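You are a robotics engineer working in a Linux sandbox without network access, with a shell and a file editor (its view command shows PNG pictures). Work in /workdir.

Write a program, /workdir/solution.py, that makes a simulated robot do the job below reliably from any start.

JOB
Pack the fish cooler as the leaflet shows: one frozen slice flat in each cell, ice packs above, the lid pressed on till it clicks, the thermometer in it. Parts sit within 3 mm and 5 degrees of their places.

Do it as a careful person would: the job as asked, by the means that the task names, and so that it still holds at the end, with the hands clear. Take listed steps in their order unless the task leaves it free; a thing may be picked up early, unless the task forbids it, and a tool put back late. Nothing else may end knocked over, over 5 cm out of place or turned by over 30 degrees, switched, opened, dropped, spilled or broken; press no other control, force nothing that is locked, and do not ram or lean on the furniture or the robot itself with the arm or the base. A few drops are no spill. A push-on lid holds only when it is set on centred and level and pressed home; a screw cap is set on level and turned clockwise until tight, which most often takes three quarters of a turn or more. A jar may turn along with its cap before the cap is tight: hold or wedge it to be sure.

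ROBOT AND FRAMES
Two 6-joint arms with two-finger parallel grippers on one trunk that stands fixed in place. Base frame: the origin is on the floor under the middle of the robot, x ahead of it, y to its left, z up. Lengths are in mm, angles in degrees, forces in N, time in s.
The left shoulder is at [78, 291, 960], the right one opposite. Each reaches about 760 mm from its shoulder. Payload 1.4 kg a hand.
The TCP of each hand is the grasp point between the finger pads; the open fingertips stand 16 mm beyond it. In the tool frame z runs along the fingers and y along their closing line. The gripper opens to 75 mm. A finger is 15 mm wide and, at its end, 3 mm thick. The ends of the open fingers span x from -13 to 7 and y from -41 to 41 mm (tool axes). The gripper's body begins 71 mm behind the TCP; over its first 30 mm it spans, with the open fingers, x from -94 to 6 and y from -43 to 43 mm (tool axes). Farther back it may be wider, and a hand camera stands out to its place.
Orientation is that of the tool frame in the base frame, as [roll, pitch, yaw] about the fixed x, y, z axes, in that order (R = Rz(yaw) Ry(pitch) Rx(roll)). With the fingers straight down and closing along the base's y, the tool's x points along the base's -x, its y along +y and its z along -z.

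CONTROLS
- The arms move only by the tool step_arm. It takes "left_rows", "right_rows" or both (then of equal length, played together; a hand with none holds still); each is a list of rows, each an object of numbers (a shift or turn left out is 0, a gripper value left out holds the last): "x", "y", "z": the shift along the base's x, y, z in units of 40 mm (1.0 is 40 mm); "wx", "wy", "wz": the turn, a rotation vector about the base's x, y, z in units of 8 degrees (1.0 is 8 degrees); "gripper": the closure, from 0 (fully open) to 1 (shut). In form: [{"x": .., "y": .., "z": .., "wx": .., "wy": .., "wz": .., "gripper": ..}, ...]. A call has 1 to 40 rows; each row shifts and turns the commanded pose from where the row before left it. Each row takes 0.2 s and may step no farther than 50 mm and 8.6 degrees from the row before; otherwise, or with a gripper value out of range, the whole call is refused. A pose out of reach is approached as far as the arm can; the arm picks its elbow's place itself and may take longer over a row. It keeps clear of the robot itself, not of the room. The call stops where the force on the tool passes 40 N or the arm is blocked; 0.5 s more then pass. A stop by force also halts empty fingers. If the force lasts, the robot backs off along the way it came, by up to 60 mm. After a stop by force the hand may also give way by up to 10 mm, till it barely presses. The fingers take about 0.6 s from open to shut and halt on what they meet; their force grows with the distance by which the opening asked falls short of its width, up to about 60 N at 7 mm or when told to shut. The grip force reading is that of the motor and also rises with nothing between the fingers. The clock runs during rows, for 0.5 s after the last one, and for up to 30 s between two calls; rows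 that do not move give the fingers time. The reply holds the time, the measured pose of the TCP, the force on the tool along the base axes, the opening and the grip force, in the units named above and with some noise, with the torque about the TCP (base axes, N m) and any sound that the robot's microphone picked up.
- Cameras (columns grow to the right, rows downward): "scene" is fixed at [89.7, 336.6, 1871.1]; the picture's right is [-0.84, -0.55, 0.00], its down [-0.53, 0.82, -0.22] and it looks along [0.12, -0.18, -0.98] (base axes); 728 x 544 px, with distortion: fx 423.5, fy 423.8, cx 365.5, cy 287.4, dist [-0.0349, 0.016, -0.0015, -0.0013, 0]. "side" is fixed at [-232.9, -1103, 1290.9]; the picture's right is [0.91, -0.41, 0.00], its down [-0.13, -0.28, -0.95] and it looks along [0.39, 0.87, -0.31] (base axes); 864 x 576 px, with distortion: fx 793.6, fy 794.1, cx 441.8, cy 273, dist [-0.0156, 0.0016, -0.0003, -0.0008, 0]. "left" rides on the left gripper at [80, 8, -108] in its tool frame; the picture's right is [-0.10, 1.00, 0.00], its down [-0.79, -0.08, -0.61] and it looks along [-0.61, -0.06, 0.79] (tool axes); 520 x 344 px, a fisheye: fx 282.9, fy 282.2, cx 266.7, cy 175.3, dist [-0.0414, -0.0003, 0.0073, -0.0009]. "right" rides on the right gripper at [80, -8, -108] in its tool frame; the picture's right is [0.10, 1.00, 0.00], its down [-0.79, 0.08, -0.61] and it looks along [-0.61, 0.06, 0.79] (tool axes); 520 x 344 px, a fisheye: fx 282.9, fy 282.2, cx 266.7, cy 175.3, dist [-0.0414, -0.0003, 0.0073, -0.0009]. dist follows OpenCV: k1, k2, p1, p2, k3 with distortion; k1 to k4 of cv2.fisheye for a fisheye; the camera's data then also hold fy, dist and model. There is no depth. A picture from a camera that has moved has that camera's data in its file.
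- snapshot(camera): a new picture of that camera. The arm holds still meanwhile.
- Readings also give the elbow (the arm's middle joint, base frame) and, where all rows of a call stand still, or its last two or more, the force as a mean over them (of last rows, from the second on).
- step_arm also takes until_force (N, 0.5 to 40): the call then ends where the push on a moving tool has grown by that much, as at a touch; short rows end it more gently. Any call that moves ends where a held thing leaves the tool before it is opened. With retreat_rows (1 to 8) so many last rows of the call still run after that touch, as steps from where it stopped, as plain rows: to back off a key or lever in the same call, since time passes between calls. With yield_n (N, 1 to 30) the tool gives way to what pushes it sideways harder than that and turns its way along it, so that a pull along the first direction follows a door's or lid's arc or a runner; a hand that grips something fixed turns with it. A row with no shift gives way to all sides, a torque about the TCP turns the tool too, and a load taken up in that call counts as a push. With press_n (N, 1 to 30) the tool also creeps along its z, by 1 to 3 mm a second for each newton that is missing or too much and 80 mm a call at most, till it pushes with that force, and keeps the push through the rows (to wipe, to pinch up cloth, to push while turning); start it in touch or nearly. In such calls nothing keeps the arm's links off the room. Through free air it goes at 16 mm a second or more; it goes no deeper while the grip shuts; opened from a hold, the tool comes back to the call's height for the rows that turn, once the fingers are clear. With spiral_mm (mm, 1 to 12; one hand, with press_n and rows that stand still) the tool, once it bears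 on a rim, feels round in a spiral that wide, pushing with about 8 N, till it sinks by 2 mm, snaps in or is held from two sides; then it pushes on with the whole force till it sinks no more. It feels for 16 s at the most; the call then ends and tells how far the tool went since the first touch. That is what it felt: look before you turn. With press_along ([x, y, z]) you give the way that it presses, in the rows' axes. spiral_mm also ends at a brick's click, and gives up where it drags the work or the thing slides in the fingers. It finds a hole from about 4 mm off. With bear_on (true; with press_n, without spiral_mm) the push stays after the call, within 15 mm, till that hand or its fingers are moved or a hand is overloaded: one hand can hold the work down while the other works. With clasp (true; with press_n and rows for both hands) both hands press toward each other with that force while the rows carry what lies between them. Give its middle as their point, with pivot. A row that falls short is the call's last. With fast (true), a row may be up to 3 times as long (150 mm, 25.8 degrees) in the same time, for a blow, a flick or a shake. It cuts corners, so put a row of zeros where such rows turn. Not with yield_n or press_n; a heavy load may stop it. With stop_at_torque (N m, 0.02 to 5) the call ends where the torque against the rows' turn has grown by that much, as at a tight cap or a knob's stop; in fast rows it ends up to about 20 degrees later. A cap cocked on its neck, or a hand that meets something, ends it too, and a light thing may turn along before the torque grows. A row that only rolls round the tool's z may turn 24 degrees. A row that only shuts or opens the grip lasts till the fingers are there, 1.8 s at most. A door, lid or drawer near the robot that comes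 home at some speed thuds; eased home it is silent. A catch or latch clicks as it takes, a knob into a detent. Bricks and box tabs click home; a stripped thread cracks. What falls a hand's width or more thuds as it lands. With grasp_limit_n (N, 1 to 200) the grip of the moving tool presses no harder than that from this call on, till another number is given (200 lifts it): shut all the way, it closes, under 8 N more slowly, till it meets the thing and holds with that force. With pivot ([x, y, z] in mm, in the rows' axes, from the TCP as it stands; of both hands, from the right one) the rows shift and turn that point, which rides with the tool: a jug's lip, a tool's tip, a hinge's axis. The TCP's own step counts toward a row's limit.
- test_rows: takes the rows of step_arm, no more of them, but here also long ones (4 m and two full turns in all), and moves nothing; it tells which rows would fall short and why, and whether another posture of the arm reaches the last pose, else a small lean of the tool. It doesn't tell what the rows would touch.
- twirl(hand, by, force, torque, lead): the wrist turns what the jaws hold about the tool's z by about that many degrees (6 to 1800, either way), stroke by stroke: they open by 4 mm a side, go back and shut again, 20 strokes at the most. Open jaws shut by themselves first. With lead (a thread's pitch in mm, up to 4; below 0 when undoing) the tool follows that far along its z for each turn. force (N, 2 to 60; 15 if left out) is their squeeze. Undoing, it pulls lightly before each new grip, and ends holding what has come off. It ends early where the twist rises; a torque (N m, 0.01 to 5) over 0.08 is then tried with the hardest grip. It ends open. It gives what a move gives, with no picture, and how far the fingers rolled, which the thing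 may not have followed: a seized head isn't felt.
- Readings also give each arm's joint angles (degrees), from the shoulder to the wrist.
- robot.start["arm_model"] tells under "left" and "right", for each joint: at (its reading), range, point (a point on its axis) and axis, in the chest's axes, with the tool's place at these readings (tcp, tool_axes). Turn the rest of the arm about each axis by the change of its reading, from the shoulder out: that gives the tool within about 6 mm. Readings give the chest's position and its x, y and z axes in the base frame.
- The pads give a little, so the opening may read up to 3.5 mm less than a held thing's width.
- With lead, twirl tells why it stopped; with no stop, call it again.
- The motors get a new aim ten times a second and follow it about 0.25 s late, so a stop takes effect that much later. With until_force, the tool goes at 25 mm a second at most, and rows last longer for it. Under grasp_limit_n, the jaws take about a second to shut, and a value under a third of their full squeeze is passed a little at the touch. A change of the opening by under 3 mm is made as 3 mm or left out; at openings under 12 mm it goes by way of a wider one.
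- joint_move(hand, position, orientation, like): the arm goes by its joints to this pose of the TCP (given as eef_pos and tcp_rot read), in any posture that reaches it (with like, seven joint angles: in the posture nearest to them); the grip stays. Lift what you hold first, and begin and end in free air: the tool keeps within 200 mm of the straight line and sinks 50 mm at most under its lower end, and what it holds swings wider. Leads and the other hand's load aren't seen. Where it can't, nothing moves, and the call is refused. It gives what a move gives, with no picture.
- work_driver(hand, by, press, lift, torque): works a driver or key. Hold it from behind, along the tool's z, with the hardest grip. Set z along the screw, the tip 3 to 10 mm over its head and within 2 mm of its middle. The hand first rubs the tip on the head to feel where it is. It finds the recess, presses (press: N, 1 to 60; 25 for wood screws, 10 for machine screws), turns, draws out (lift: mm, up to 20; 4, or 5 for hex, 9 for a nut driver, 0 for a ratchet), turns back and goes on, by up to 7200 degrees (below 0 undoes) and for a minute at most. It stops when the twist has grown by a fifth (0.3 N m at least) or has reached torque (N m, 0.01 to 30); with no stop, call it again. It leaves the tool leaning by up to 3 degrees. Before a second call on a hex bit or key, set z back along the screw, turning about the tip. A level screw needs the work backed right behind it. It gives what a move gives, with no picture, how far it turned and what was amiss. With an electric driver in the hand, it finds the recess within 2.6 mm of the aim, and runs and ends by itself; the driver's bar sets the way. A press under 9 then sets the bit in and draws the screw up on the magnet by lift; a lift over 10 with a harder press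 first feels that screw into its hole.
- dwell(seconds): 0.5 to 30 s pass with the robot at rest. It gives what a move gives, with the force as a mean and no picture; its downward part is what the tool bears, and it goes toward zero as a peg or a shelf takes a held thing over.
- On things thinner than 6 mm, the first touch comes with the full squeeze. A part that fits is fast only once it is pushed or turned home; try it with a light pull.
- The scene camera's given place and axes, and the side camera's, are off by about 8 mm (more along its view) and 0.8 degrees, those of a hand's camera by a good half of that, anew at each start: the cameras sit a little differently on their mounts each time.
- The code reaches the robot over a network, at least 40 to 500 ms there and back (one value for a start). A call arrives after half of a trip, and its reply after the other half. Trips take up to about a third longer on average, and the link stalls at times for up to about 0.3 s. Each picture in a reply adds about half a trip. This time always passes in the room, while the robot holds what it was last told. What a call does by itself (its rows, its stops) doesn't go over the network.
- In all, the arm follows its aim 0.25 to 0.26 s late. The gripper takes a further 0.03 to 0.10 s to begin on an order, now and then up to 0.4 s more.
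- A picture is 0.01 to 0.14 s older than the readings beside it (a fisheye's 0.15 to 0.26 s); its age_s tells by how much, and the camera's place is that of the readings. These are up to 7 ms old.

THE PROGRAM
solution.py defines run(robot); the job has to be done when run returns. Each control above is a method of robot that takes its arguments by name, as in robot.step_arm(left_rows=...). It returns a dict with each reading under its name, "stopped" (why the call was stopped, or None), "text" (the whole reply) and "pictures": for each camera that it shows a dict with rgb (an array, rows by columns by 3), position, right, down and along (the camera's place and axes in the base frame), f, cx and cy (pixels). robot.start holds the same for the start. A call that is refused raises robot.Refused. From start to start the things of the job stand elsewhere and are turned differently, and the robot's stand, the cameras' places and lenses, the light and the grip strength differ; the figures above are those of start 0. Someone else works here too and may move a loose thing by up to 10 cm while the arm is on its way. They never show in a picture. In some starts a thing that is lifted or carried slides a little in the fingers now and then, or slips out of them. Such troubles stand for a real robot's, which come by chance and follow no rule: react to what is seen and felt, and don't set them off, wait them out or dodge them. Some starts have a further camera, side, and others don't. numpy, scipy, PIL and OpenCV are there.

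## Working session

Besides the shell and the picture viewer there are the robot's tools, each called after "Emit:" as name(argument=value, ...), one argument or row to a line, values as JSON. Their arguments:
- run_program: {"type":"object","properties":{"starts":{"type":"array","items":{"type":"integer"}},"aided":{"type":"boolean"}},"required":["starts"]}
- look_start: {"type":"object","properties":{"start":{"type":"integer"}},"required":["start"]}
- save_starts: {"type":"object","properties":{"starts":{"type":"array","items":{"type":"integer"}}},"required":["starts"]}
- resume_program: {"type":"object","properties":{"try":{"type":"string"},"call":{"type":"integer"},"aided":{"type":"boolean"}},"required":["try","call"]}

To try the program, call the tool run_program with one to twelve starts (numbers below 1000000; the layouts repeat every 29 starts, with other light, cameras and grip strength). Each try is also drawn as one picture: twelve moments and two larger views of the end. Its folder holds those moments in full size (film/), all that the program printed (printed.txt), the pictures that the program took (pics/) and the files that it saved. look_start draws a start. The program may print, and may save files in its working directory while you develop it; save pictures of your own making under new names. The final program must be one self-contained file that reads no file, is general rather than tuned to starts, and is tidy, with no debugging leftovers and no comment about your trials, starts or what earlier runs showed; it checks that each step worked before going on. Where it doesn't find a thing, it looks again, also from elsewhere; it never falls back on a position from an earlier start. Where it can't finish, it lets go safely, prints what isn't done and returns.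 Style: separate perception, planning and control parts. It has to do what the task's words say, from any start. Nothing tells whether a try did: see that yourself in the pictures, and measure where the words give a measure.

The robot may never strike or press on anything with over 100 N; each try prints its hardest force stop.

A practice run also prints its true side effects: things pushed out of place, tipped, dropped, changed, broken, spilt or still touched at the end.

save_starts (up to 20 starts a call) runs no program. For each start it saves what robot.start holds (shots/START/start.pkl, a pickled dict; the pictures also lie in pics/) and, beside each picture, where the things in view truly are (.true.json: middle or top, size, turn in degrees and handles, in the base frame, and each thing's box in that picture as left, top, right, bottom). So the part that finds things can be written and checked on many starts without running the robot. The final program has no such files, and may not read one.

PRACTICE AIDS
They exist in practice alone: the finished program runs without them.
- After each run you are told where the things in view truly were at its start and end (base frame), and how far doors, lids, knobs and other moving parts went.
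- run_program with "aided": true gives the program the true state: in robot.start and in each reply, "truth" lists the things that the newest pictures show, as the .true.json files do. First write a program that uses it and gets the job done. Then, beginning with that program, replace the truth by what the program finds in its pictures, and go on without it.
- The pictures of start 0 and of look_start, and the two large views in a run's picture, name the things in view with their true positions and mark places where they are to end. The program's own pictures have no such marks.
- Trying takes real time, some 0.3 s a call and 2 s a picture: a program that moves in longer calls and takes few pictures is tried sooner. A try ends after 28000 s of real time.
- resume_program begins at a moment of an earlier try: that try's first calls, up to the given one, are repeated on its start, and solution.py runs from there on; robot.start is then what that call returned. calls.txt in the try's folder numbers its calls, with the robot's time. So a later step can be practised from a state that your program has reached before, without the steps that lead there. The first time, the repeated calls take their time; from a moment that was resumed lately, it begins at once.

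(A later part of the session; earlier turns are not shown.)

```bash
cd /workdir/dev; wc -l src/*.py main.py; cat src/a_head.py; cat src/b_perc.py | head -420
```

```text
   108 src/a_head.py
   598 src/b_perc.py
   202 src/c_kin.py
   207 src/d_plan.py
   734 src/e_ctrl.py
  1849 main.py
  3698 total
"""Packs the fish cooler: dividers, slices, ice packs, lid and thermometer, in the leaflet's order.

Lengths are in mm and angles in degrees. Poses are 4 x 4 matrices. A part's own frame has its origin
in the middle of its underside, x along its length and z up.

Perception  finds the parts by their coloured outlines and fits their poses to the pictures.
Planning    models the arms and chooses the hand, the grasp and the way for each part.
Control     moves the arms, and checks each pick and each placing by sight and by touch.
"""
import copy
import math
import re
from collections import Counter
from dataclasses import dataclass, replace

import cv2
import numpy as np
from scipy.linalg import block_diag
from scipy.ndimage import map_coordinates
from scipy.spatial.transform import Rotation

TABLE = 740.0
TRAY = 744.0
WORK_AREA = (150, 740, -460, 760)
PLATFORM_EDGE = (172.0, 875.0)      # x and z of the edge of the trunk that hides what lies near it


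# ======================================================================================================
# Geometry
# ======================================================================================================

def frame(rotation=None, position=(0, 0, 0)):
    pose = np.eye(4)
    if rotation is not None:
        pose[:3, :3] = rotation
    pose[:3, 3] = position
    return pose


def shift(x=0.0, y=0.0, z=0.0):
    return frame(None, (x, y, z))


def turn(axis, angle):
    i, j = {"x": (1, 2), "y": (2, 0), "z": (0, 1)}[axis]
    pose = np.eye(4)
    pose[i, i] = pose[j, j] = math.cos(math.radians(angle))
    pose[j, i] = math.sin(math.radians(angle))
    pose[i, j] = -pose[j, i]
    return pose


def level(x, y, z, yaw):
    return shift(x, y, z) @ turn("z", yaw)


def inverse(pose):
    return frame(pose[:3, :3].T, -pose[:3, :3].T @ pose[:3, 3])


def apply(pose, points):
    return np.asarray(points) @ pose[:3, :3].T + pose[:3, 3]


def twist(vector):
    """The pose for three shifts and a rotation vector."""
    return frame(cv2.Rodrigues(np.radians(np.asarray(vector[3:6], float)))[0], vector[:3])


def untwist(pose):
    return np.r_[pose[:3, 3], Rotation.from_matrix(pose[:3, :3]).as_rotvec(degrees=True)]


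def gap(start, end):
    """Shift and turn from one pose to another, along the axes that both are given in."""
    return untwist(frame(end[:3, :3] @ start[:3, :3].T, end[:3, 3] - start[:3, 3]))


def moved(pose, step):
    """The pose after a step as gap() gives it."""
    return frame(twist(step)[:3, :3] @ pose[:3, :3], pose[:3, 3] + step[:3])


def yaw_of(pose):
    return math.degrees(math.atan2(pose[1, 0], pose[0, 0]))


def lean_of(pose):
    return math.degrees(math.acos(min(1.0, pose[2, 2])))


def levelled(pose, z=None):
    return level(pose[0, 3], pose[1, 3], pose[2, 3] if z is None else z, yaw_of(pose))


def apart(one, other):
    """Distance between two poses as seen from above."""
    return float(np.hypot(*(one[:2, 3] - other[:2, 3])))


def unit(vectors):
    return vectors / np.maximum(np.linalg.norm(vectors, axis=-1, keepdims=True), 1e-9)


def norm(vector):
    return float(np.linalg.norm(vector))


# ======================================================================================================
# Perception
# ======================================================================================================

# Weights on red, green and blue that are high inside an outline of that colour and low around it.
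COLOURS = {"blue": (-1, 0, 1), "liner": (1, 0, -1), "pink": (1, -2, 1), "cyan": (-1, 1, 0),
           "yellow": (.5, .5, -1), "white": (.33, .33, .33), "dark": (-.33, -.33, -.33)}
BLEED = 0.4     # pixels by which blur and glare may swell or shrink a whole outline


@dataclass
class Outline:
    """Points on the edges of a shape. Of an upright side, the top or the foot bounds what is seen.

    A vital outline has to show for the shape to count as seen. Slack is how far the true edge may be off it.
    """
    colour: str
    top: np.ndarray
    foot: np.ndarray
    tangent: np.ndarray
    rounding: float = 0.0
    vital: bool = True
    slack: float = 0.0

    def normals(self):
        return np.cross(self.tangent, (0, 0, 1))

    def facing(self, eye):
        return ((eye - self.top) * self.normals()).sum(1) > 0

    def seen_from(self, eye):
        """The silhouette's points, and the directions that lead out of it."""
        core = np.where(self.facing(eye)[:, None], self.foot, self.top)
        outward = unit(np.cross(self.tangent, eye - core))
        return core + self.rounding * outward, outward

    def trusted(self, eye):
        return np.ones(len(self.top), bool)


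class Ridge(Outline):
    """A top face that is told from its surroundings only where its own sides do not show beside it."""

    def trusted(self, eye):
        return ~self.facing(eye)


class Seam(Outline):
    """The groove between two rounded walls; the nearer of them bounds what is seen."""

    def seen_from(self, eye):
        side = np.sign(((eye - self.top) * self.normals()).sum(1))[:, None]
        core = self.top + self.rounding * (side * self.normals() - (0, 0, 1))
        outward = unit(np.cross(self.tangent, eye - core))
        return core - side * self.rounding * outward, outward

    def trusted(self, eye):
        sight = eye - self.top
        return sight[:, 2] > -.36 * (sight * self.normals()).sum(1)


def prism(colour, places, normals, foot, top, rounding=0.0, **traits):
    places, normals = np.array(places, float), unit(np.array(normals, float))
    ones = np.ones(len(places))
    return Outline(colour, np.c_[places, ones * (top - rounding)], np.c_[places, ones * (foot + rounding)],
                   np.c_[-normals[:, 1], normals[:, 0], ones * 0], rounding, **traits)


def box(colour, length, width, foot, top, rounding=0.0, corner=2.0, at=0.0, step=4.0, **traits):
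    half = np.array([length, width]) / 2 - rounding
    places, normals = [], []
    for axis in (0, 1):
        span = max(half[1 - axis] - corner, 0.5)
        for along in np.linspace(-span, span, max(4, int(2 * span / step), min(18, int(span)))):
            for sign in (-1, 1):
                places.append(np.roll([sign * half[axis], along], axis) + (at, 0))
                normals.append(np.roll([sign, 0], axis))
    return prism(colour, places, normals, foot, top, rounding, **traits)


def seam(colour, length, width, height, rounding):
    line = box(colour, length, width, height, height, corner=8)
    return Seam(colour, line.top, line.foot, line.tangent, rounding, slack=.2)


def oval(colour, length, width, height, count, **traits):
    angles = np.linspace(0, 2 * np.pi, count, endpoint=False)
    ring = np.c_[np.cos(angles), np.sin(angles)]
    return prism(colour, ring * (length / 2, width / 2), ring * (width, length), height, height, **traits)


def dark_flesh():
    """The two dark wedges that cross a slice."""
    corners = [np.array([(a * (y - 6) * .23, b * y), (a, -.23 * b)])
               for a in (-1, 1) for b in (-1, 1) for y in (13, 15, 17, 19, 21)]
    return prism("dark", *np.swapaxes(corners, 0, 1), 18.2, 18.2, vital=False)


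def lid_outlines(height):
    """The two handles, the thermometer's hole and the edge, on a lid whose top face is at that height."""
    handles = [box("blue", 56.7, 15.6, height, height + 19, rounding=3, at=at, step=2.5) for at in (-56.8, 56.8)]
    edge = box("white", 252, 174, height - 16, height, rounding=1, corner=8, step=8, vital=False)
    return handles + [oval("dark", 6, 6, height, 12, vital=False), Ridge(**vars(edge))]


def finger_outline(opening):
    """The fingers as the hand's camera sees them, in the tool frame."""
    heights = np.array([13, 5, -5, -15, -25, -35, -45.])
    outer = np.c_[5.8 + (16 - heights) / 130, [2.8, 4.2, 5.9, 7.8, 11.9, 16, 20.1], heights]
    heights = np.array([15, 5, -5, -15, -25, -35.])
    inner = np.c_[[-.6, -14.6, -23.4, -31.1, -39.1, -47.1], 1.9 * (16 - heights) / 50, heights]
    tip = np.array([[3.7, .5, 16], [3.7, 1.5, 16]])
    points, tangents = [], []
    for side in (1, -1):
        for chain, sense in ((outer, 1), (inner, -1), (tip, 1)):
            chain = (chain + (0, opening / 2, 0)) * (1, side, 1)
            for a, b in zip(chain, chain[1:]):
                points += [a + share * (b - a) for share in (.125, .375, .625, .875)]
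                tangents += [unit(b - a) * -sense * side] * 4
    return Outline("dark", np.array(points), np.array(points), np.array(tangents))


@dataclass(eq=False)
class Kind:
    name: str
    size: tuple
    outlines: list
    count: int = 1
    rests_on: float = TRAY

    def corners(self, grow=0.0):
        x, y, z = self.size[0] / 2 + grow, self.size[1] / 2 + grow, self.size[2]
        return np.array([(a, b, c) for c in (0, z) for a, b in ((-x, -y), (x, -y), (x, y), (-x, y))])


LID_TOP, STEM = 16.7, 15.5      # height of the lid's top face; length of the thermometer's stem
WALL_PLAY = 1.0                 # how far the cooler's walls let a divider or an ice pack lie off lengthwise
BASE = Kind("base", (252, 174, 62), [seam("liner", 239.8, 161, 60.9, 1.5)], rests_on=TABLE)
LONG = Kind("long divider", (226, 3, 24), [box("yellow", 225.4, 2.9, 0, 23.5)])
CROSS = Kind("cross divider", (148, 3, 42), [box("yellow", 147.7, 3.1, 0, 41.5)], count=2)
SLICE = Kind("slice", (62, 50, 18), [oval("pink", 59.4, 48, 17.5, 48, slack=.7), dark_flesh(),
                                     oval("white", 4.9, 4.9, 18.2, 16, vital=False)], count=6)
ICE = Kind("ice pack", (148, 56, 20), [box("cyan", 146.2, 55.5, .9, 19.9, rounding=3.9)], count=3)
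LID = Kind("lid", (252, 174, 36), lid_outlines(LID_TOP))
CLOSED = Kind("closed cooler", (252, 174, 94), lid_outlines(58 + LID_TOP), rests_on=TABLE)
THERMOMETER = Kind("thermometer", (36, 36, 28), [oval("white", 31.7, 31.7, 27.8, 32, slack=1),
                                                 oval("dark", 3.5, 3.5, 27.7, 24, vital=False)], rests_on=747.0)
KINDS = (BASE, LID, LONG, CROSS, ICE, SLICE, THERMOMETER)
DIVIDERS = (LONG, CROSS)


def top_lit(kind):
    """A divider as it shows where its sides lie in shade."""
    outline = kind.outlines[0]
    on_side = abs(outline.tangent[:, :1]) > .5
    return replace(kind, outlines=[replace(outline, foot=np.where(on_side, outline.top, outline.foot))])


class View:
    """A picture with its lens and the pose that it was taken from."""

    def __init__(self, picture, pose=None):
        self.rgb = picture["rgb"].astype(np.float32)
        self.focal = np.array([picture["f"], picture.get("fy", picture["f"])])
        self.centre = np.array([picture["cx"], picture["cy"]])
        self.dist = np.r_[picture.get("dist", []), np.zeros(5)]
        self.fisheye = picture.get("model") == "fisheye"
        self.pose = stated_pose(picture) if pose is None else pose
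        self.clear = np.zeros(self.rgb.shape[:2], np.uint8)
        self.clear[3:-3, 3:-3] = 1
        self._channels = {}

    def project(self, points):
        """Pixels for points in the camera's own frame."""
        k = self.dist
        if self.fisheye:
            radius = np.hypot(points[..., 0], points[..., 1]) + 1e-9
            angle = np.minimum(np.arctan2(radius, points[..., 2]), 1.5)
            a2 = angle * angle
            bent = angle * (1 + a2 * (k[0] + a2 * (k[1] + a2 * (k[2] + a2 * k[3]))))
            return points[..., :2] * (bent / radius)[..., None] * self.focal + self.centre
        depth = np.maximum(points[..., 2], 1.0)
        x, y = np.clip(points[..., 0] / depth, -2, 2), np.clip(points[..., 1] / depth, -2, 2)
        r2 = x * x + y * y
        gain = 1 + r2 * (k[0] + r2 * (k[1] + r2 * k[4]))
        return np.stack([x * gain + 2 * k[2] * x * y + k[3] * (r2 + 2 * x * x),
                         y * gain + k[2] * (r2 + 2 * y * y) + 2 * k[3] * x * y], -1) * self.focal + self.centre

    def pixels(self, points):
        return self.project(apply(inverse(self.pose), points))

    def cover(self, corners, margin=3):
        """Rules out what lies behind the convex body with these corners, given in the camera's frame."""
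        corners = np.asarray(corners, float)
        shares = np.linspace(0, 1, 5)[:, None, None, None]
        cloud = (corners[None, :, None] * shares + corners[None, None] * (1 - shares)).reshape(-1, 3)
        hull = cv2.convexHull(np.round(self.project(cloud)).astype(np.int32))
        cv2.fillConvexPoly(self.clear, hull, 0)
        cv2.polylines(self.clear, [hull], True, 0, 2 * margin + 1)

    def cover_hand(self, mount, opening):
        finger = np.array([(6, 0, 16), (6, 3, 16), (-3, 0, 16), (7, 8, -15), (7.5, 24, -52), (-24, 0, -5),
                           (-60, 0, -50), (7.5, 0, -60), (0, 24, -70)]) + (0, opening / 2, 0)
        body = [(x, y, z) for x in (-94, 8) for y in (-55, 55) for z in (-62, -100)]
        for corners in (finger, finger * (1, -1, 1), body):
            self.cover(apply(inverse(mount), corners), 2)

    def cover_trunk(self):
        x, z = PLATFORM_EDGE
        if self.pose[2, 3] > z:
            corners = np.array([(x, -425, z), (x, 425, z), (-150, 425, z), (-150, -425, z)])
            rim = np.vstack([np.linspace(a, b, 120) for a, b in zip(corners, np.roll(corners, -1, 0))])
            cv2.fillPoly(self.clear, [np.round(self.pixels(rim)).astype(np.int32)], 0)

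    def share_shown(self, points):
        """The share of some points that neither the hand nor the trunk hides."""
        (x, z), eye = PLATFORM_EDGE, self.pose[:3, 3]
        over_edge = (eye[0] >= x) | ((points[:, 0] - eye[0]) * (eye[2] - z) > (x - eye[0]) * (eye[2] - points[:, 2]))
        return float(np.mean(over_edge & self.is_clear(self.pixels(points))))

    def confined(self, points):
        """This view, with only what shows through the opening that these points go round."""
        view = copy.copy(self)
        hull = cv2.convexHull(np.round(self.pixels(points)).astype(np.int32))
        view.clear = self.clear * cv2.fillConvexPoly(np.zeros_like(self.clear), hull, 1)
        return view

    def sample(self, image, pixels, order=1):
        return map_coordinates(image, [pixels[..., 1], pixels[..., 0]], order=order, cval=0)

    def is_clear(self, pixels):
        return self.sample(self.clear, pixels, 0) > 0

    def channel(self, colour):
        if colour not in self._channels:
            self._channels[colour] = self.rgb @ np.array(COLOURS[colour], np.float32)
        return self._channels[colour]

    def likeness(self, colour):
        """How much each pixel looks like that colour, whatever the light on it."""
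        logs = np.log(self.rgb + 8)
        red, blue = logs[..., 0] - logs[..., 1], logs[..., 2] - logs[..., 1]
        if colour == "white":
            return logs.min(2) / 0.8
        if colour == "pink":
            return np.clip((red + .7 * blue - .05) / .1, 0, 1) * np.clip((blue + .2) / .1, 0, 1)
        if colour == "yellow":
            return np.clip((-blue - red - .1) / .3, 0, 1)
        if colour == "cyan":
            return np.clip((-red - .7 * blue - .08) / .15, 0, 1) * np.clip((.4 - blue) / .15, 0, 1)
        if colour == "liner":
            return -np.clip((blue - red) / .3, 0, 2)
        return np.clip((blue - red - .2) / .4, 0, 1) * np.clip((blue + .6 * red + .06) / .12, 0, 1)


def stated_pose(picture):
    axes = np.array([picture["right"], picture["down"], picture["along"]]).T
    return frame(Rotation.from_matrix(axes).as_matrix(), picture["position"])


def detect(view, kind, area, cell, floor, most=8):
    """Likely level poses of a kind of part on that floor, best first, by matching its outline in plan."""
    outlines = [outline for outline in kind.outlines if outline.vital]
    places = np.vstack([outline.top[:, :2] + outline.rounding * outline.normals()[:, :2] for outline in outlines])
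    normals = np.vstack([outline.normals() for outline in outlines])
    chosen = np.random.default_rng(0).permutation(len(places))[:64]
    places, bearings = places[chosen], np.degrees(np.arctan2(normals[chosen, 1], normals[chosen, 0]))
    pad = int(np.linalg.norm(places, axis=1).max() / cell) + 2
    x, y = np.meshgrid(np.arange(area[0] - pad * cell, area[1] + pad * cell, cell),
                       np.arange(area[2] - pad * cell, area[3] + pad * cell, cell), indexing="ij")
    likeness = view.likeness(outlines[0].colour)
    planes = []
    for height in (outlines[0].top[0, 2], outlines[0].foot[0, 2]):
        pixels = view.pixels(np.stack([x, y, np.full_like(x, floor + height)], -1))
        plan = cv2.GaussianBlur(view.sample(likeness, pixels).astype(np.float32), (0, 0), 0.9)
        slope = np.stack(np.gradient(plan), -1)
        clear = cv2.erode(view.is_clear(pixels).astype(np.uint8), np.ones((3, 3))) > 0
        planes.append((unit(slope), np.clip(np.linalg.norm(slope, axis=-1) / .07 - .25, 0, 1), clear))
    responses = []
    for bearing in np.radians(np.arange(0, 360, 10)):
        normal = np.array([math.cos(bearing), math.sin(bearing)], np.float32)
        edges = []
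        for direction, strength, clear in planes:
            agreement = np.clip(direction @ -normal, 0, 1) ** 2
            edge = strength * agreement * agreement * agreement
            edges.append(np.where(clear, np.maximum(edge, .7 * cv2.dilate(edge, np.ones((3, 3)))), np.float32(.35)))
        facing = (view.pose[0, 3] - x) * normal[0] + (view.pose[1, 3] - y) * normal[1] > 0
        responses.append(np.where(facing, edges[1], edges[0]))
    rows, columns = x.shape[0] - 2 * pad, x.shape[1] - 2 * pad
    best, best_yaw = np.zeros((rows, columns), np.float32), np.zeros((rows, columns))
    for yaw in np.arange(0, 180, 2 if kind.size[0] > 100 else 10):
        offsets = np.round(places @ turn("z", yaw)[:2, :2].T / cell).astype(int) + pad
        score = np.zeros((rows, columns), np.float32)
        for (i, j), bearing in zip(offsets, np.round((bearings + yaw) / 10).astype(int) % 36):
            score += responses[bearing][i:i + rows, j:j + columns]
        best_yaw[score > best] = yaw
        best = np.maximum(best, score)
    best /= len(places)
    found = []
    while len(found) < most and best.max() > 0.5:
        i, j = np.unravel_index(best.argmax(), best.shape)
        found.append((float(best[i, j]), level(x[i + pad, j + pad], y[i + pad, j + pad], floor, best_yaw[i, j])))
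        footprint = (apply(found[-1][1], kind.corners(15)[:4])[:, :2] - (area[0], area[2])) / cell
        cv2.fillConvexPoly(best, np.round(footprint[:, ::-1]).astype(np.int32), 0)
    return found


def trace(view, outline, pose, radius):
    """Looks across an outline, posed in the camera's frame, for the picture's edges.

    Returns the outline's points, the edge pixels, their normals, which points are in view and which found one.
    """
    points, outward = outline.seen_from(inverse(pose)[:3, 3])
    pixels = view.project(apply(pose, points))
    along = unit(view.project(apply(pose, points + outline.tangent * .2)) - pixels)
    across = np.c_[-along[:, 1], along[:, 0]]
    across *= np.sign(((view.project(apply(pose, points + outward * .2)) - pixels) * across).sum(1))[:, None]
    steps = np.arange(-math.ceil(radius) - 1.5, math.ceil(radius) + 1.6, 0.5)
    line = pixels[:, None] + steps[None, :, None] * across[:, None]
    profile = sum(view.sample(view.channel(outline.colour), line + side * along[:, None]) for side in (-1, 0, 1)) / 3
    light = view.sample(view.channel("white"), line)
    clear = view.is_clear(line)
    fall = (profile[:, :-4] - profile[:, 4:]) * (clear[:, :-4] & clear[:, 4:])
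    contrast = fall / (np.maximum(light[:, :-4], light[:, 4:]) + 30)
    steps = steps[2:-2]
    peak = (fall[:, 1:-1] >= fall[:, :-2]) & (fall[:, 1:-1] > fall[:, 2:]) & (contrast[:, 1:-1] > 0.05)
    merit = peak * fall[:, 1:-1] * np.exp(-.5 * (steps[1:-1] / radius) ** 2)
    rows, at = np.arange(len(points)), merit.argmax(1) + 1
    before, here, after = fall[rows, at - 1], fall[rows, at], fall[rows, at + 1]
    offset = steps[at] + .25 * (before - after) / np.minimum(before - 2 * here + after, -1e-6)
    middle = len(steps) // 2 + 2
    in_view = clear[:, middle - 3] & clear[:, middle + 3] & outline.trusted(inverse(pose)[:3, 3])
    return points, pixels + offset[:, None] * across, across, in_view, in_view & (merit.max(1) > 0)


@dataclass
class Fit:
    values: np.ndarray
    covariance: np.ndarray
    surprise: float
    matched: np.ndarray
    in_view: np.ndarray
    total: np.ndarray
    score: np.ndarray

    def holds(self, index=0, least_seen=0.3, least_matched=0.65):
        """Whether enough of that shape is in view, and most of what is in view lies on edges."""
        return (self.in_view[index] >= least_seen * self.total[index]
                and self.matched[index] >= least_matched * self.in_view[index])


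def fit(view, shapes, poses_for, mean, covariance, radius, start=None):
    """Fits values with a Gaussian prior so that the shapes, posed by poses_for(values), lie on the edges."""
    nudge, count = 1e-3, len(mean)
    values = np.array(mean if start is None else start, float)
    prior = np.linalg.inv(covariance)
    origins = [inverse(pose) for pose in poses_for(values)]
    rates = np.zeros((len(shapes), 6, count))
    for j in range(count):
        for i, pose in enumerate(poses_for(values + nudge * np.eye(count)[j])):
            change = origins[i] @ pose
            rates[i, :, j] = np.r_[change[:3, 3], change[2, 1], change[0, 2], change[1, 0]] / nudge
    stages = 2 + int(2 * math.log2(radius / 1.5))
    for reach in list(np.geomspace(radius, 2, stages)) + [2]:
        traces = [[trace(view, outline, pose, reach) for outline in shape]
                  for shape, pose in zip(shapes, poses_for(values))]
        for scale in (reach / 1.5, reach / 2.5, reach / 4):
            information, pull = prior.copy(), prior @ (mean - values)
            tally = np.zeros((len(shapes), 4))
            for i, pose in enumerate(poses_for(values)):
                for outline, (points, edges, across, in_view, found) in zip(shapes[i], traces[i]):
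                    seen = apply(pose, points)
                    pixels = view.project(seen)
                    miss = ((edges - pixels) * across).sum(1)
                    slope = ((view.project(seen[None] + .01 * pose[:3, :3].T[:, None]) - pixels) * across).sum(2).T / .01
                    jacobian = np.c_[slope, np.cross(points, slope)] @ rates[i]
                    per_mm = np.linalg.norm(slope, axis=1)
                    width = np.hypot(scale, outline.slack * per_mm)
                    weight = found / (1 + (miss / width) ** 2) ** 2 / (1.4 * width) ** 2
                    share = weight / (weight.sum() + BLEED ** -2)
                    information += jacobian.T @ (weight[:, None] * (jacobian - share @ jacobian))
                    pull += (jacobian - share @ jacobian).T @ (weight * miss)
                    matched = (found & (abs(miss - share @ miss) < .6 + (.4 + outline.slack) * per_mm)).sum()
                    tally[i] += np.r_[np.array([matched, in_view.sum(), len(points)]) * outline.vital, matched]
            values = values + np.linalg.solve(information, pull)
    surprise = math.sqrt((values - mean) @ prior @ (values - mean))
    return Fit(values, np.linalg.inv(information), surprise, *tally.T)


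def fit_part(view, kind, guess, spread, radius, axes=np.eye(4)):
    """The pose of one part near a guess, and the fit. The spread is along and about axes set in the part."""
    near = inverse(view.pose) @ guess @ axes
    result = fit(view, [kind.outlines], lambda values: [near @ twist(values) @ inverse(axes)], np.zeros(6),
                 np.diag(np.square(spread)), radius)
    pose = guess @ axes @ twist(result.values) @ inverse(axes)
    return along_needle(view, pose) if kind is THERMOMETER and view.fisheye else pose, result


def ends_offset(view, kind, pose):
    """How far along its length a divider has to go for its ends to lie where the yellow ends."""
    length, _, height = kind.size
    slides, eye = np.arange(-24, 24.1, .25), (inverse(pose) @ view.pose)[0, 3]
    yellow, response = np.clip(view.channel("yellow") / (view.channel("white") + 30), 0, .5), 0
    for sign in (-1, 1):
        z = 0 if sign * eye > length / 2 else height - .5
        probes = np.array([[(sign * (length / 2 + beyond), aside, z) for aside in (-1, 0, 1)]
                           for beyond in (-3, -1.8, -.8, .4, 1.4, 2.6)])
        pixels = view.pixels(apply(pose, probes + np.outer(slides, (1, 0, 0))[:, None, None]))
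        colour = view.sample(yellow, pixels).max(2)
        detail = np.minimum(np.linalg.norm(pixels[:, 0, 1] - pixels[:, -1, 1], axis=1) / 8, 1)
        fall = colour[:, :3].mean(1) - colour[:, 3:].mean(1)
        response = response + fall * detail * view.is_clear(pixels).all((1, 2)) * np.exp(-(slides / 30) ** 2)
    return slides[response.argmax()] if response.max() > .12 else 0


def fit_divider(view, kind, guess, spread, radius, axes=np.eye(4), least_slide=0.0):
    """Like fit_part, for a divider with lit or shaded sides, which only its ends pin down lengthwise."""
    def better_fit(guess, spread, radius):
        fits = [fit_part(view, shape, guess, spread, radius, axes) for shape in (kind, top_lit(kind))]
        return fits[int(fits[1][1].matched[0] > 1.1 * fits[0][1].matched[0])]
```

```bash
cd /workdir/dev; sed -n '420,600p' src/b_perc.py; cat src/d_plan.py
```

```text
        return fits[int(fits[1][1].matched[0] > 1.1 * fits[0][1].matched[0])]

    pose, result = better_fit(guess, (.1, *spread[1:]), radius)
    slide = ends_offset(view, kind, pose)
    if abs(slide) > least_slide and result.surprise < 7:
        return better_fit(pose @ shift(slide), (.5, *spread[1:]), 3)
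    return pose, result


def fitter(kind):
    return fit_divider if kind in DIVIDERS else fit_part


def refit(view, kind, guess, spread, radius, **demands):
    """The pose of a part near a guess, or None where the picture does not bear it out."""
    pose, result = fitter(kind)(view, kind, guess, spread, radius)
    return pose if result.holds(**demands) and result.surprise < 7 else None


def along_needle(view, pose):
    """The thermometer's pose, turned so that its x runs along the needle."""
    angles = np.radians(np.arange(360))
    rays = np.c_[np.cos(angles), np.sin(angles), angles * 0][:, None] * np.linspace(4, 9.5, 12)[:, None] + (0, 0, 27.8)
    light = view.sample(view.channel("white"), view.pixels(apply(pose, rays))).mean(1)
    return pose @ turn("z", np.argmin(sum(np.roll(light, step) for step in range(-4, 5))))


def search(view, kind, near, span, floor, least_seen=0.3):
    """The poses, nearest first, at which a hand's camera shows such a part on that floor around a place."""
    x, y = near[:2, 3]
    poses = []
    for _, pose in detect(view, kind, (x - span, x + span, y - span, y + span), 2, floor, kind.count + 2):
        spread = (4, 4, 2, .4, .4, 25 if kind is SLICE else .1 if kind is THERMOMETER else 3)
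        poses.append(refit(view, kind, aligned(pose, near), spread, 7, least_seen=least_seen))
    return sorted((pose for pose in poses if pose is not None), key=lambda pose: apart(pose, near))


def aligned(pose, like):
    """Of the two poses that a half turn makes alike, the one nearer to another."""
    return pose if pose[:3, 0] @ like[:3, 0] >= 0 else pose @ turn("z", 180)


def overlap(kind, pose, other_kind, other_pose, grow=0.0):
    """Whether the footprints of two parts meet."""
    shapes = [apply(p, k.corners(g)[:4])[:, :2].astype(np.float32)
              for k, p, g in ((kind, pose, grow), (other_kind, other_pose, 0))]
    return cv2.intersectConvexConvex(*shapes)[0] > 0


@dataclass(eq=False)
class Part:
    kind: Kind
    pose: np.ndarray
    cramped: bool = False       # whether something unforeseen lies close beside it

    def marks(self):
        """Points on what the part is known by."""
        return apply(self.pose, np.vstack([outline.top for outline in self.kind.outlines if outline.vital]))

    def meets(self, other):
        return overlap(self.kind, self.pose, other.kind, other.pose, 8 if self.kind in DIVIDERS else -8)


def survey(views, known=(), kinds=KINDS):
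    """The parts that some wide pictures show lying about, apart from those already known."""
    parts = list(known)
    for kind in kinds:
        candidates = []
        for view in views:
            for score, pose in detect(view, kind, WORK_AREA, 3, kind.rests_on, kind.count + 3):
                pose, result = fit_part(view, kind, pose, (3, 3, 3, .2, .2, 20 if kind is SLICE else 2), 3)
                if score > (.85 if kind in (LID, CLOSED, THERMOMETER) else .6) and result.holds(least_matched=.4):
                    merit = score + .5 * result.matched[0] / result.total[0]
                    candidates.append((merit, Part(kind, levelled(pose, kind.rests_on))))
        for _, part in sorted(candidates, key=lambda candidate: -candidate[0]):
            if sum(other.kind is kind for other in parts) < kind.count and not any(map(part.meets, parts)):
                parts.append(part)
    return parts[len(known):]


def same_spot(kind, pose, other):
    """Whether two sightings must be of the same part, as two of them could not lie so."""
    return abs(pose[2, 3] - other[2, 3]) < .6 * kind.size[2] and Part(kind, pose).meets(Part(kind, other))


def locate(view, part, others, least_seen):
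    """A part's pose where it was or, if it has been moved, nearby; None where it does not show."""
    kind = part.kind
    turned = 15 if kind is SLICE else .1 if kind is THERMOMETER else 2
    pose = refit(view, kind, part.pose, (4, 4, 1.5, .35, .35, turned), 8, least_seen=least_seen)
    if pose is not None:
        return pose
    return next((pose for pose in search(view, kind, part.pose, 130, part.pose[2, 3], least_seen)
                 if not any(same_spot(kind, pose, other.pose) for other in others)), None)


def sharpen(view, part):
    """Refines a pose that was just seen, from nearer by, where less of the part may show."""
    turned = 4 if part.kind is SLICE else .1 if part.kind is THERMOMETER else .8
    radius = 22 if part.kind is BASE else 7
    pose = refit(view, part.kind, part.pose, (2.5, 2.5, 1.5, .3, .3, turned), radius, least_seen=.15,
                 least_matched=.4 if part.kind is THERMOMETER else .65)     # its bezel may shine like the dial
    if pose is not None:
        part.pose = pose
    return pose is not None


def scour(view, kind, near, others):
    """The poses of such parts around a place, on the table or on other things.

    Each one is ruled out of the view in turn, the best fit first, so that it cannot be seen twice.
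    """
    def support(pose):
        return fitter(kind)(view, kind, pose, (.1,) * 6, 2)[1]

    floors = (kind.rests_on,) + ((752,) if kind in DIVIDERS else (760, 776, 792, 806))
    poses = [pose for floor in floors for pose in search(view, kind, near, 150, floor, .5)
             if floor == kind.rests_on or any(overlap(kind, pose, other.kind, other.pose) for other in others)]
    for pose in sorted(poses, key=lambda pose: -support(pose).matched[0]):
        if support(pose).holds(least_seen=.4, least_matched=.55):
            view.cover(apply(inverse(view.pose) @ pose, kind.corners()))
            yield pose


def held_pose(view, kind, tool, guess):
    """The pose of a part in the fingers, also if it has slid down or tipped there; None where it does not show."""
    def fit_from(slide, spread, radius):
        return fit_part(view, kind, guess @ grip @ slide @ inverse(grip), spread, radius, grip)

    def in_picture(pose):
        return view.pixels(apply(pose, kind.corners()))

    loose = 2 if kind is SLICE else .1 if kind is THERMOMETER else .6
    grip = levelled(inverse(guess) @ tool @ shift(z=12))
    if kind in DIVIDERS:
        # Only one end shows, and a small shift of it may as well come from harmless tipping.
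        pose, result = fit_divider(view, kind, guess, (.3, .4, .3, .5, .1, loose), 6, grip, .035 * kind.size[0])
    else:
        pose, result = fit_from(shift(), (1.2, .4, 2.2, .5, 2, loose), 6)
    if kind not in DIVIDERS and not result.holds(least_matched=.85, least_seen=0):
        slides = [shift(z=z) @ turn("y", pitch) for z in (-1, -6) for pitch in (-16, -9, -3, 3, 9, 16)]
        attempts = [fit_from(slide, (2.5, 1, 3, 1, 5, 3 * loose), 10) for slide in slides + [shift(-8), shift(8)]]
        slid, better = max(attempts, key=lambda attempt: attempt[1].score[0] - attempt[1].surprise
                           - .5 * abs((inverse(guess) @ attempt[0])[0, 3]))
        if better.score[0] > 1.15 * result.score[0] + 3 and abs(in_picture(slid) - in_picture(pose)).max() > 4:
            pose, result = slid, better
    shows = result.score[0] > 40 or result.holds(least_seen=.15, least_matched=.45)
    return pose if shows and result.surprise < 7 else None


def seat_offset(view, kind, base, seat, guess):
    """A part's pose in the frame of its seat in the cooler; None where it does not show there."""
    if base.kind is BASE:
        view = view.confined(apply(base.pose, [(x, y, 62) for x in (-114, 114) for y in (-75, 75)]))
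    turned = 6 if kind is SLICE else .1 if kind is THERMOMETER else 1.5
    seat = base.pose @ seat
    seated = replace(kind, outlines=[Ridge(**vars(kind.outlines[0]))]) if kind is ICE else kind
    pose = refit(view, seated, seat @ levelled(guess, 0), (2.5, 2.5, .4, .3, .3, turned), 9, least_seen=.3)
    if pose is None:
        found = [pose for rise in (0, 12) for pose in search(view, kind, seat, 24, seat[2, 3] + rise)]
        pose = refit(view, kind, found[0] if found else seat @ guess, (3, 3, 6, 5, 5, turned), 12, least_seen=.3)
    if pose is None:
        return None
    offset = inverse(seat) @ pose
    if kind in (LONG, CROSS, ICE) and lies_flat(offset):
        offset[0, 3] = np.clip(offset[0, 3], -WALL_PLAY, WALL_PLAY)
    return offset


def lies_flat(offset):
    return offset[2, 3] < 3.5 and lean_of(offset) < 4


def misfit(kind, offset):
    """How far a part is off its seat, as a share of the 3 mm and 5 degrees that are allowed."""
    turned = 0 if kind is THERMOMETER else abs(yaw_of(offset))
    return max(norm(offset[:2, 3]) / 3, turned / 5) if lies_flat(offset) else math.inf


@dataclass(eq=False)
class Step:
    """A step of the leaflet: where parts of one kind belong in the base's frame, and how they are set there."""
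    kind: Kind
    seats: list
    stations: tuple     # heights over the seat at which the hand looks and corrects its aim
    drop: float         # height over the seat at which the part is let go; below zero it is borne down
    push: float         # how far past the seat the soft arm is sent to press the part home
    spread: float       # how far the fingers open to let go


FLOOR, LEDGE, RIM = 12.0, 36.0, 62.0
BAYS = (-76.7, 0.0, 76.7)
STEPS = (Step(LONG, [shift(z=FLOOR)], (56, 32), -1.5, 25, 11),
         Step(CROSS, [level(x, 0, FLOOR, 90) for x in (-38.5, 38.5)], (55,), -1.5, 25, 11),
         Step(SLICE, [level(x, y, FLOOR, 90) for x in BAYS for y in (-37.6, 37.6)], (55,), 2.5, 0, 4.5),
         Step(ICE, [level(x, 0, LEDGE, 90) for x in BAYS], (32,), 0, 0, 5),
         Step(LID, [shift(z=60)], (12,), 1, 0, 15),
         Step(THERMOMETER, [level(0, 0, 59.3, 37)], (24,), -1.5, 30, 7))
TRAVEL_HEIGHT = 885.0


def evasion(kind, pose, back):
    """How far ahead a carried part has to go to keep off the trunk, and off the leaflet that leans at the back."""
    x, _, z = apply(pose, kind.corners()).T
    return max(PLATFORM_EDGE[0] + 25 - x.min(), min(0.0, (back + .55 * (z - TABLE) - x).min()))


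def tucked(kind, end, past, height):
    """A part over its seat with one end dipped; that end's foot is so high, and so far past its place."""
    half = kind.size[0] / 2
    return shift(end * (half + past), 0, height) @ turn("y", 7 * end) @ shift(-end * half)


@dataclass(eq=False)
class Grasp:
    """A way to hold a part: the tool's pose in the part's frame, and what the fingers meet there."""
    tool: np.ndarray
    tilt: float
    width: float
    opening: float
    force: float
    cost: float
    fits_cooler: bool


def tool_at(x, y, tip_height, yaw, tilt):
    """The tool pose with the fingertips at a point; tilted fingers point away from the camera's side."""
    return level(x, y, tip_height, yaw) @ turn("y", -tilt) @ DOWN @ shift(-1.5, 0, -16)


def grasp_family(tips, yaws, tilts, best_tilt, width, opening, force, cost=0.0, fits_cooler=True):
    return [Grasp(turn("z", flip) @ tool_at(*tips, yaw, tilt), tilt, width, opening, force,
                  cost + abs(tilt - best_tilt) / 8, fits_cooler) for flip in (0, 180) for yaw in yaws for tilt in tilts]


GRASPS = {
    BASE: grasp_family((0, 81, 47), (0, 180), (0, 15), 0, 12, 34, 45)
    + grasp_family((120, 0, 47), (90, -90), (0, 15), 0, 12, 34, 45),
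    LONG: grasp_family((-56, 0, 9), (0,), (0, 8, 16), 0, 3, 22, 35),
    CROSS: grasp_family((-18, 0, 27), (0,), (0, 8, 16, 24), 4, 3, 22, 35),
    SLICE: grasp_family((0, 0, 11), (0,), (-8, 0, 4, 10, 15, 20, 24, 28), 12, 50, 66, 20)
    + grasp_family((0, 0, 7), (0,), (-16, 36), 12, 50, 66, 20, 2, False)
    + grasp_family((0, 0, 7), (90,), (-24, -16, -8, 0, 12, 24), 12, 62, 75, 20, 5, False),
    ICE: grasp_family((-3, 0, 7.5), (0,), (0, 8, 15, 22, 30, 38), 16, 56, 72, 30)
    + grasp_family((-30, 0, 5), (0,), (30, 38, 46), 16, 56, 72, 50, 3, False),
    LID: grasp_family((56.3, 0, 21.5), (90, -90), (0, 8, 15, 22, 30, 36), 10, 56, 72, 45),
    THERMOMETER: [grasp for askew in (-60, -30, 0, 30, 60, 90) for grasp in
                  grasp_family((0, 0, 19), (askew - 37,), (-8, 0, 8, 16, 24), 6, 35, 52, 25, abs(askew) / 30)],
}


def suits_seat(kind, grasp, seat):
    """Whether the fingers' slanted backs and fronts keep off the cooler's rim at that seat."""
    backs_to_wall = kind is SLICE and (seat @ grasp.tool)[1, 0] * seat[1, 3] < 0
    return grasp.fits_cooler and (grasp.tilt >= 10 or not backs_to_wall)


def strain(model, tool):
    """A cost for working at this pose and above it; infinite where the arm cannot."""
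    leeway, clearance = model.room(tool)
    for rise in (35, TRAVEL_HEIGHT - tool[2, 3]) if leeway > 2 else ():
        leeway, clearance = np.minimum((leeway, clearance), np.add(model.room(shift(z=rise) @ tool), 2))
    if leeway <= 2 or clearance < -9:
        return math.inf
    return max(0.0, 14 - leeway) / 4 + max(0.0, 14 - clearance) * .1 + max(0.0, 4 - clearance) * .7


def finger_room(part, grasp, others):
    """Whether the open fingers come down beside the part without meeting a neighbour."""
    tips = part.pose @ grasp.tool @ shift(z=16)
    sweep = Kind("fingers", (24, grasp.opening + 12, 0), [])
    return not any(overlap(sweep, levelled(tips), other.kind, other.pose) for other in others if other is not part)


@dataclass
class Move:
    """One hand takes one part to a goal: in the base's frame if it is a seat's, else on the table."""
    cost: float
    hand: str
    part: Part
    grasp: Grasp
    goal: np.ndarray
    seat: int = None


def picks_for(models, part, others):
    """Cost, hand and grasp of each way to take a part, the easiest first."""
    picks = [(grasp.cost + 2 * model.setbacks[grasp] + strain(model, part.pose @ grasp.tool), hand, grasp)
             for grasp in GRASPS[part.kind] for hand, model in models.items()]
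    return sorted(((cost + (0 if finger_room(part, grasp, others) else 6), hand, grasp)
                   for cost, hand, grasp in picks if cost < math.inf), key=lambda pick: pick[0])


def placings_for(models, kind, base, seats):
    """Cost, goal and seat of each way to set a part in the cooler, by hand and grasp."""
    placings = {}
    for index, seat in seats.items():
        for goal in (seat, seat @ turn("z", 180)):
            for grasp in GRASPS[kind]:
                for hand, model in models.items():
                    cost = strain(model, base @ goal @ grasp.tool) if suits_seat(kind, grasp, goal) else math.inf
                    if cost < math.inf:
                        placings.setdefault((hand, grasp), []).append((cost, goal, index))
    return placings


def direct_moves(models, part, others, placings, base):
    return [Move(cost + more + abs(yaw_of(inverse(part.pose) @ base @ goal)) / 90, hand, part, grasp, goal, seat)
            for cost, hand, grasp in picks_for(models, part, others)
            for more, goal, seat in placings.get((hand, grasp), ())]


def free_places(part, others, ground):
    """Level poses for a part within the ground's outline, with room for the fingers on both sides."""
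    roomy = Kind("room", (part.kind.size[0] + 8, part.kind.size[1] + 40, 0), [])
    for x in np.arange(ground[:, 0].min() + 20, ground[:, 0].max(), 16):
        for y in np.arange(ground[:, 1].min() + 20, ground[:, 1].max(), 16):
            for yaw in range(0, 180, 20):
                pose = level(x, y, TRAY, yaw)
                inside = all(cv2.pointPolygonTest(ground, (float(a), float(b)), True) > -4
                             for a, b, _ in apply(pose, part.kind.corners()[:4]))
                if inside and not any(overlap(roomy, pose, other.kind, other.pose) for other in others
                                      if other is not part):
                    yield pose


def relay_move(models, part, others, placings, ground):
    """The best move of a part to a place on its tray from which a hand can take it to a seat."""
    best, least = None, math.inf
    picks = picks_for(models, part, others)
    for pose in sorted(free_places(part, others, ground), key=lambda pose: apart(pose, part.pose)) if picks else ():
        if picks[0][0] + apart(pose, part.pose) / 200 > least:
            break
        onward = min(grasp.cost + strain(models[hand], pose @ grasp.tool) + min(way[0] for way in ways)
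                     for (hand, grasp), ways in placings.items())
        for cost, hand, grasp in picks:
            for goal in (pose, pose @ turn("z", 180)):
                total = cost + onward + apart(goal, part.pose) / 200 + abs(yaw_of(inverse(part.pose) @ goal)) / 120
                if total < least:
                    total += strain(models[hand], goal @ grasp.tool)
                    if total < least:
                        best, least = Move(total, hand, part, grasp, goal), total
    return best


def next_move(models, choice, others, base, seats, ground):
    """The best move of one of some parts to a seat, hard seats first; failing that, a relay on the way there."""
    placings = placings_for(models, choice[0].kind, base, seats) if choice else {}
    moves = [move for part in choice for move in direct_moves(models, part, others, placings, base)]
    if moves:
        served = {move.seat: {other.part for other in moves if other.seat == move.seat} for move in moves}
        return min(moves, key=lambda move: move.cost + 2 * len(served[move.seat]))
    for part in sorted(choice, key=lambda part: -part.pose[1, 3]):
        move = relay_move(models, part, others, placings, ground) if placings and part.kind in (SLICE, ICE) else None
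        if move is not None:
            return move
    return None


def base_cost(model, base):
    """How hard the hardest seat is for that arm to serve, with the cooler standing there."""
    worst = 0.0
    for step in STEPS:
        for seat in step.seats:
            ways = placings_for({model.hand: model}, step.kind, base, {0: seat})
            worst = max(worst, min((grasp.cost + way[0] for (_, grasp), goals in ways.items() for way in goals),
                                   default=math.inf))
    return worst


def cooler_move(model, base, others):
    """The shortest slide of the cooler to where the arm serves its seats with ease; None if it stands well."""
    best, least = None, base_cost(model, base.pose)
    for distance in range(20, 141, 20):
        goal = shift(-distance if base.pose[0, 3] > 420 else distance) @ base.pose
        if least <= 2.6 or any(overlap(BASE, goal, other.kind, other.pose, -3) for other in others):
            break
        grips = [(grasp.cost + strain(model, base.pose @ grasp.tool) + strain(model, goal @ grasp.tool)
                  + abs((goal @ grasp.tool)[1, 3] - goal[1, 3]) / 20, grasp) for grasp in GRASPS[BASE]]
        cost, grasp = min(grips, key=lambda grip: grip[0])
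        there = base_cost(model, goal)
        if cost < math.inf and there < least - .3:
            best, least = Move(cost, model.hand, base, grasp, goal), there
    return best
```

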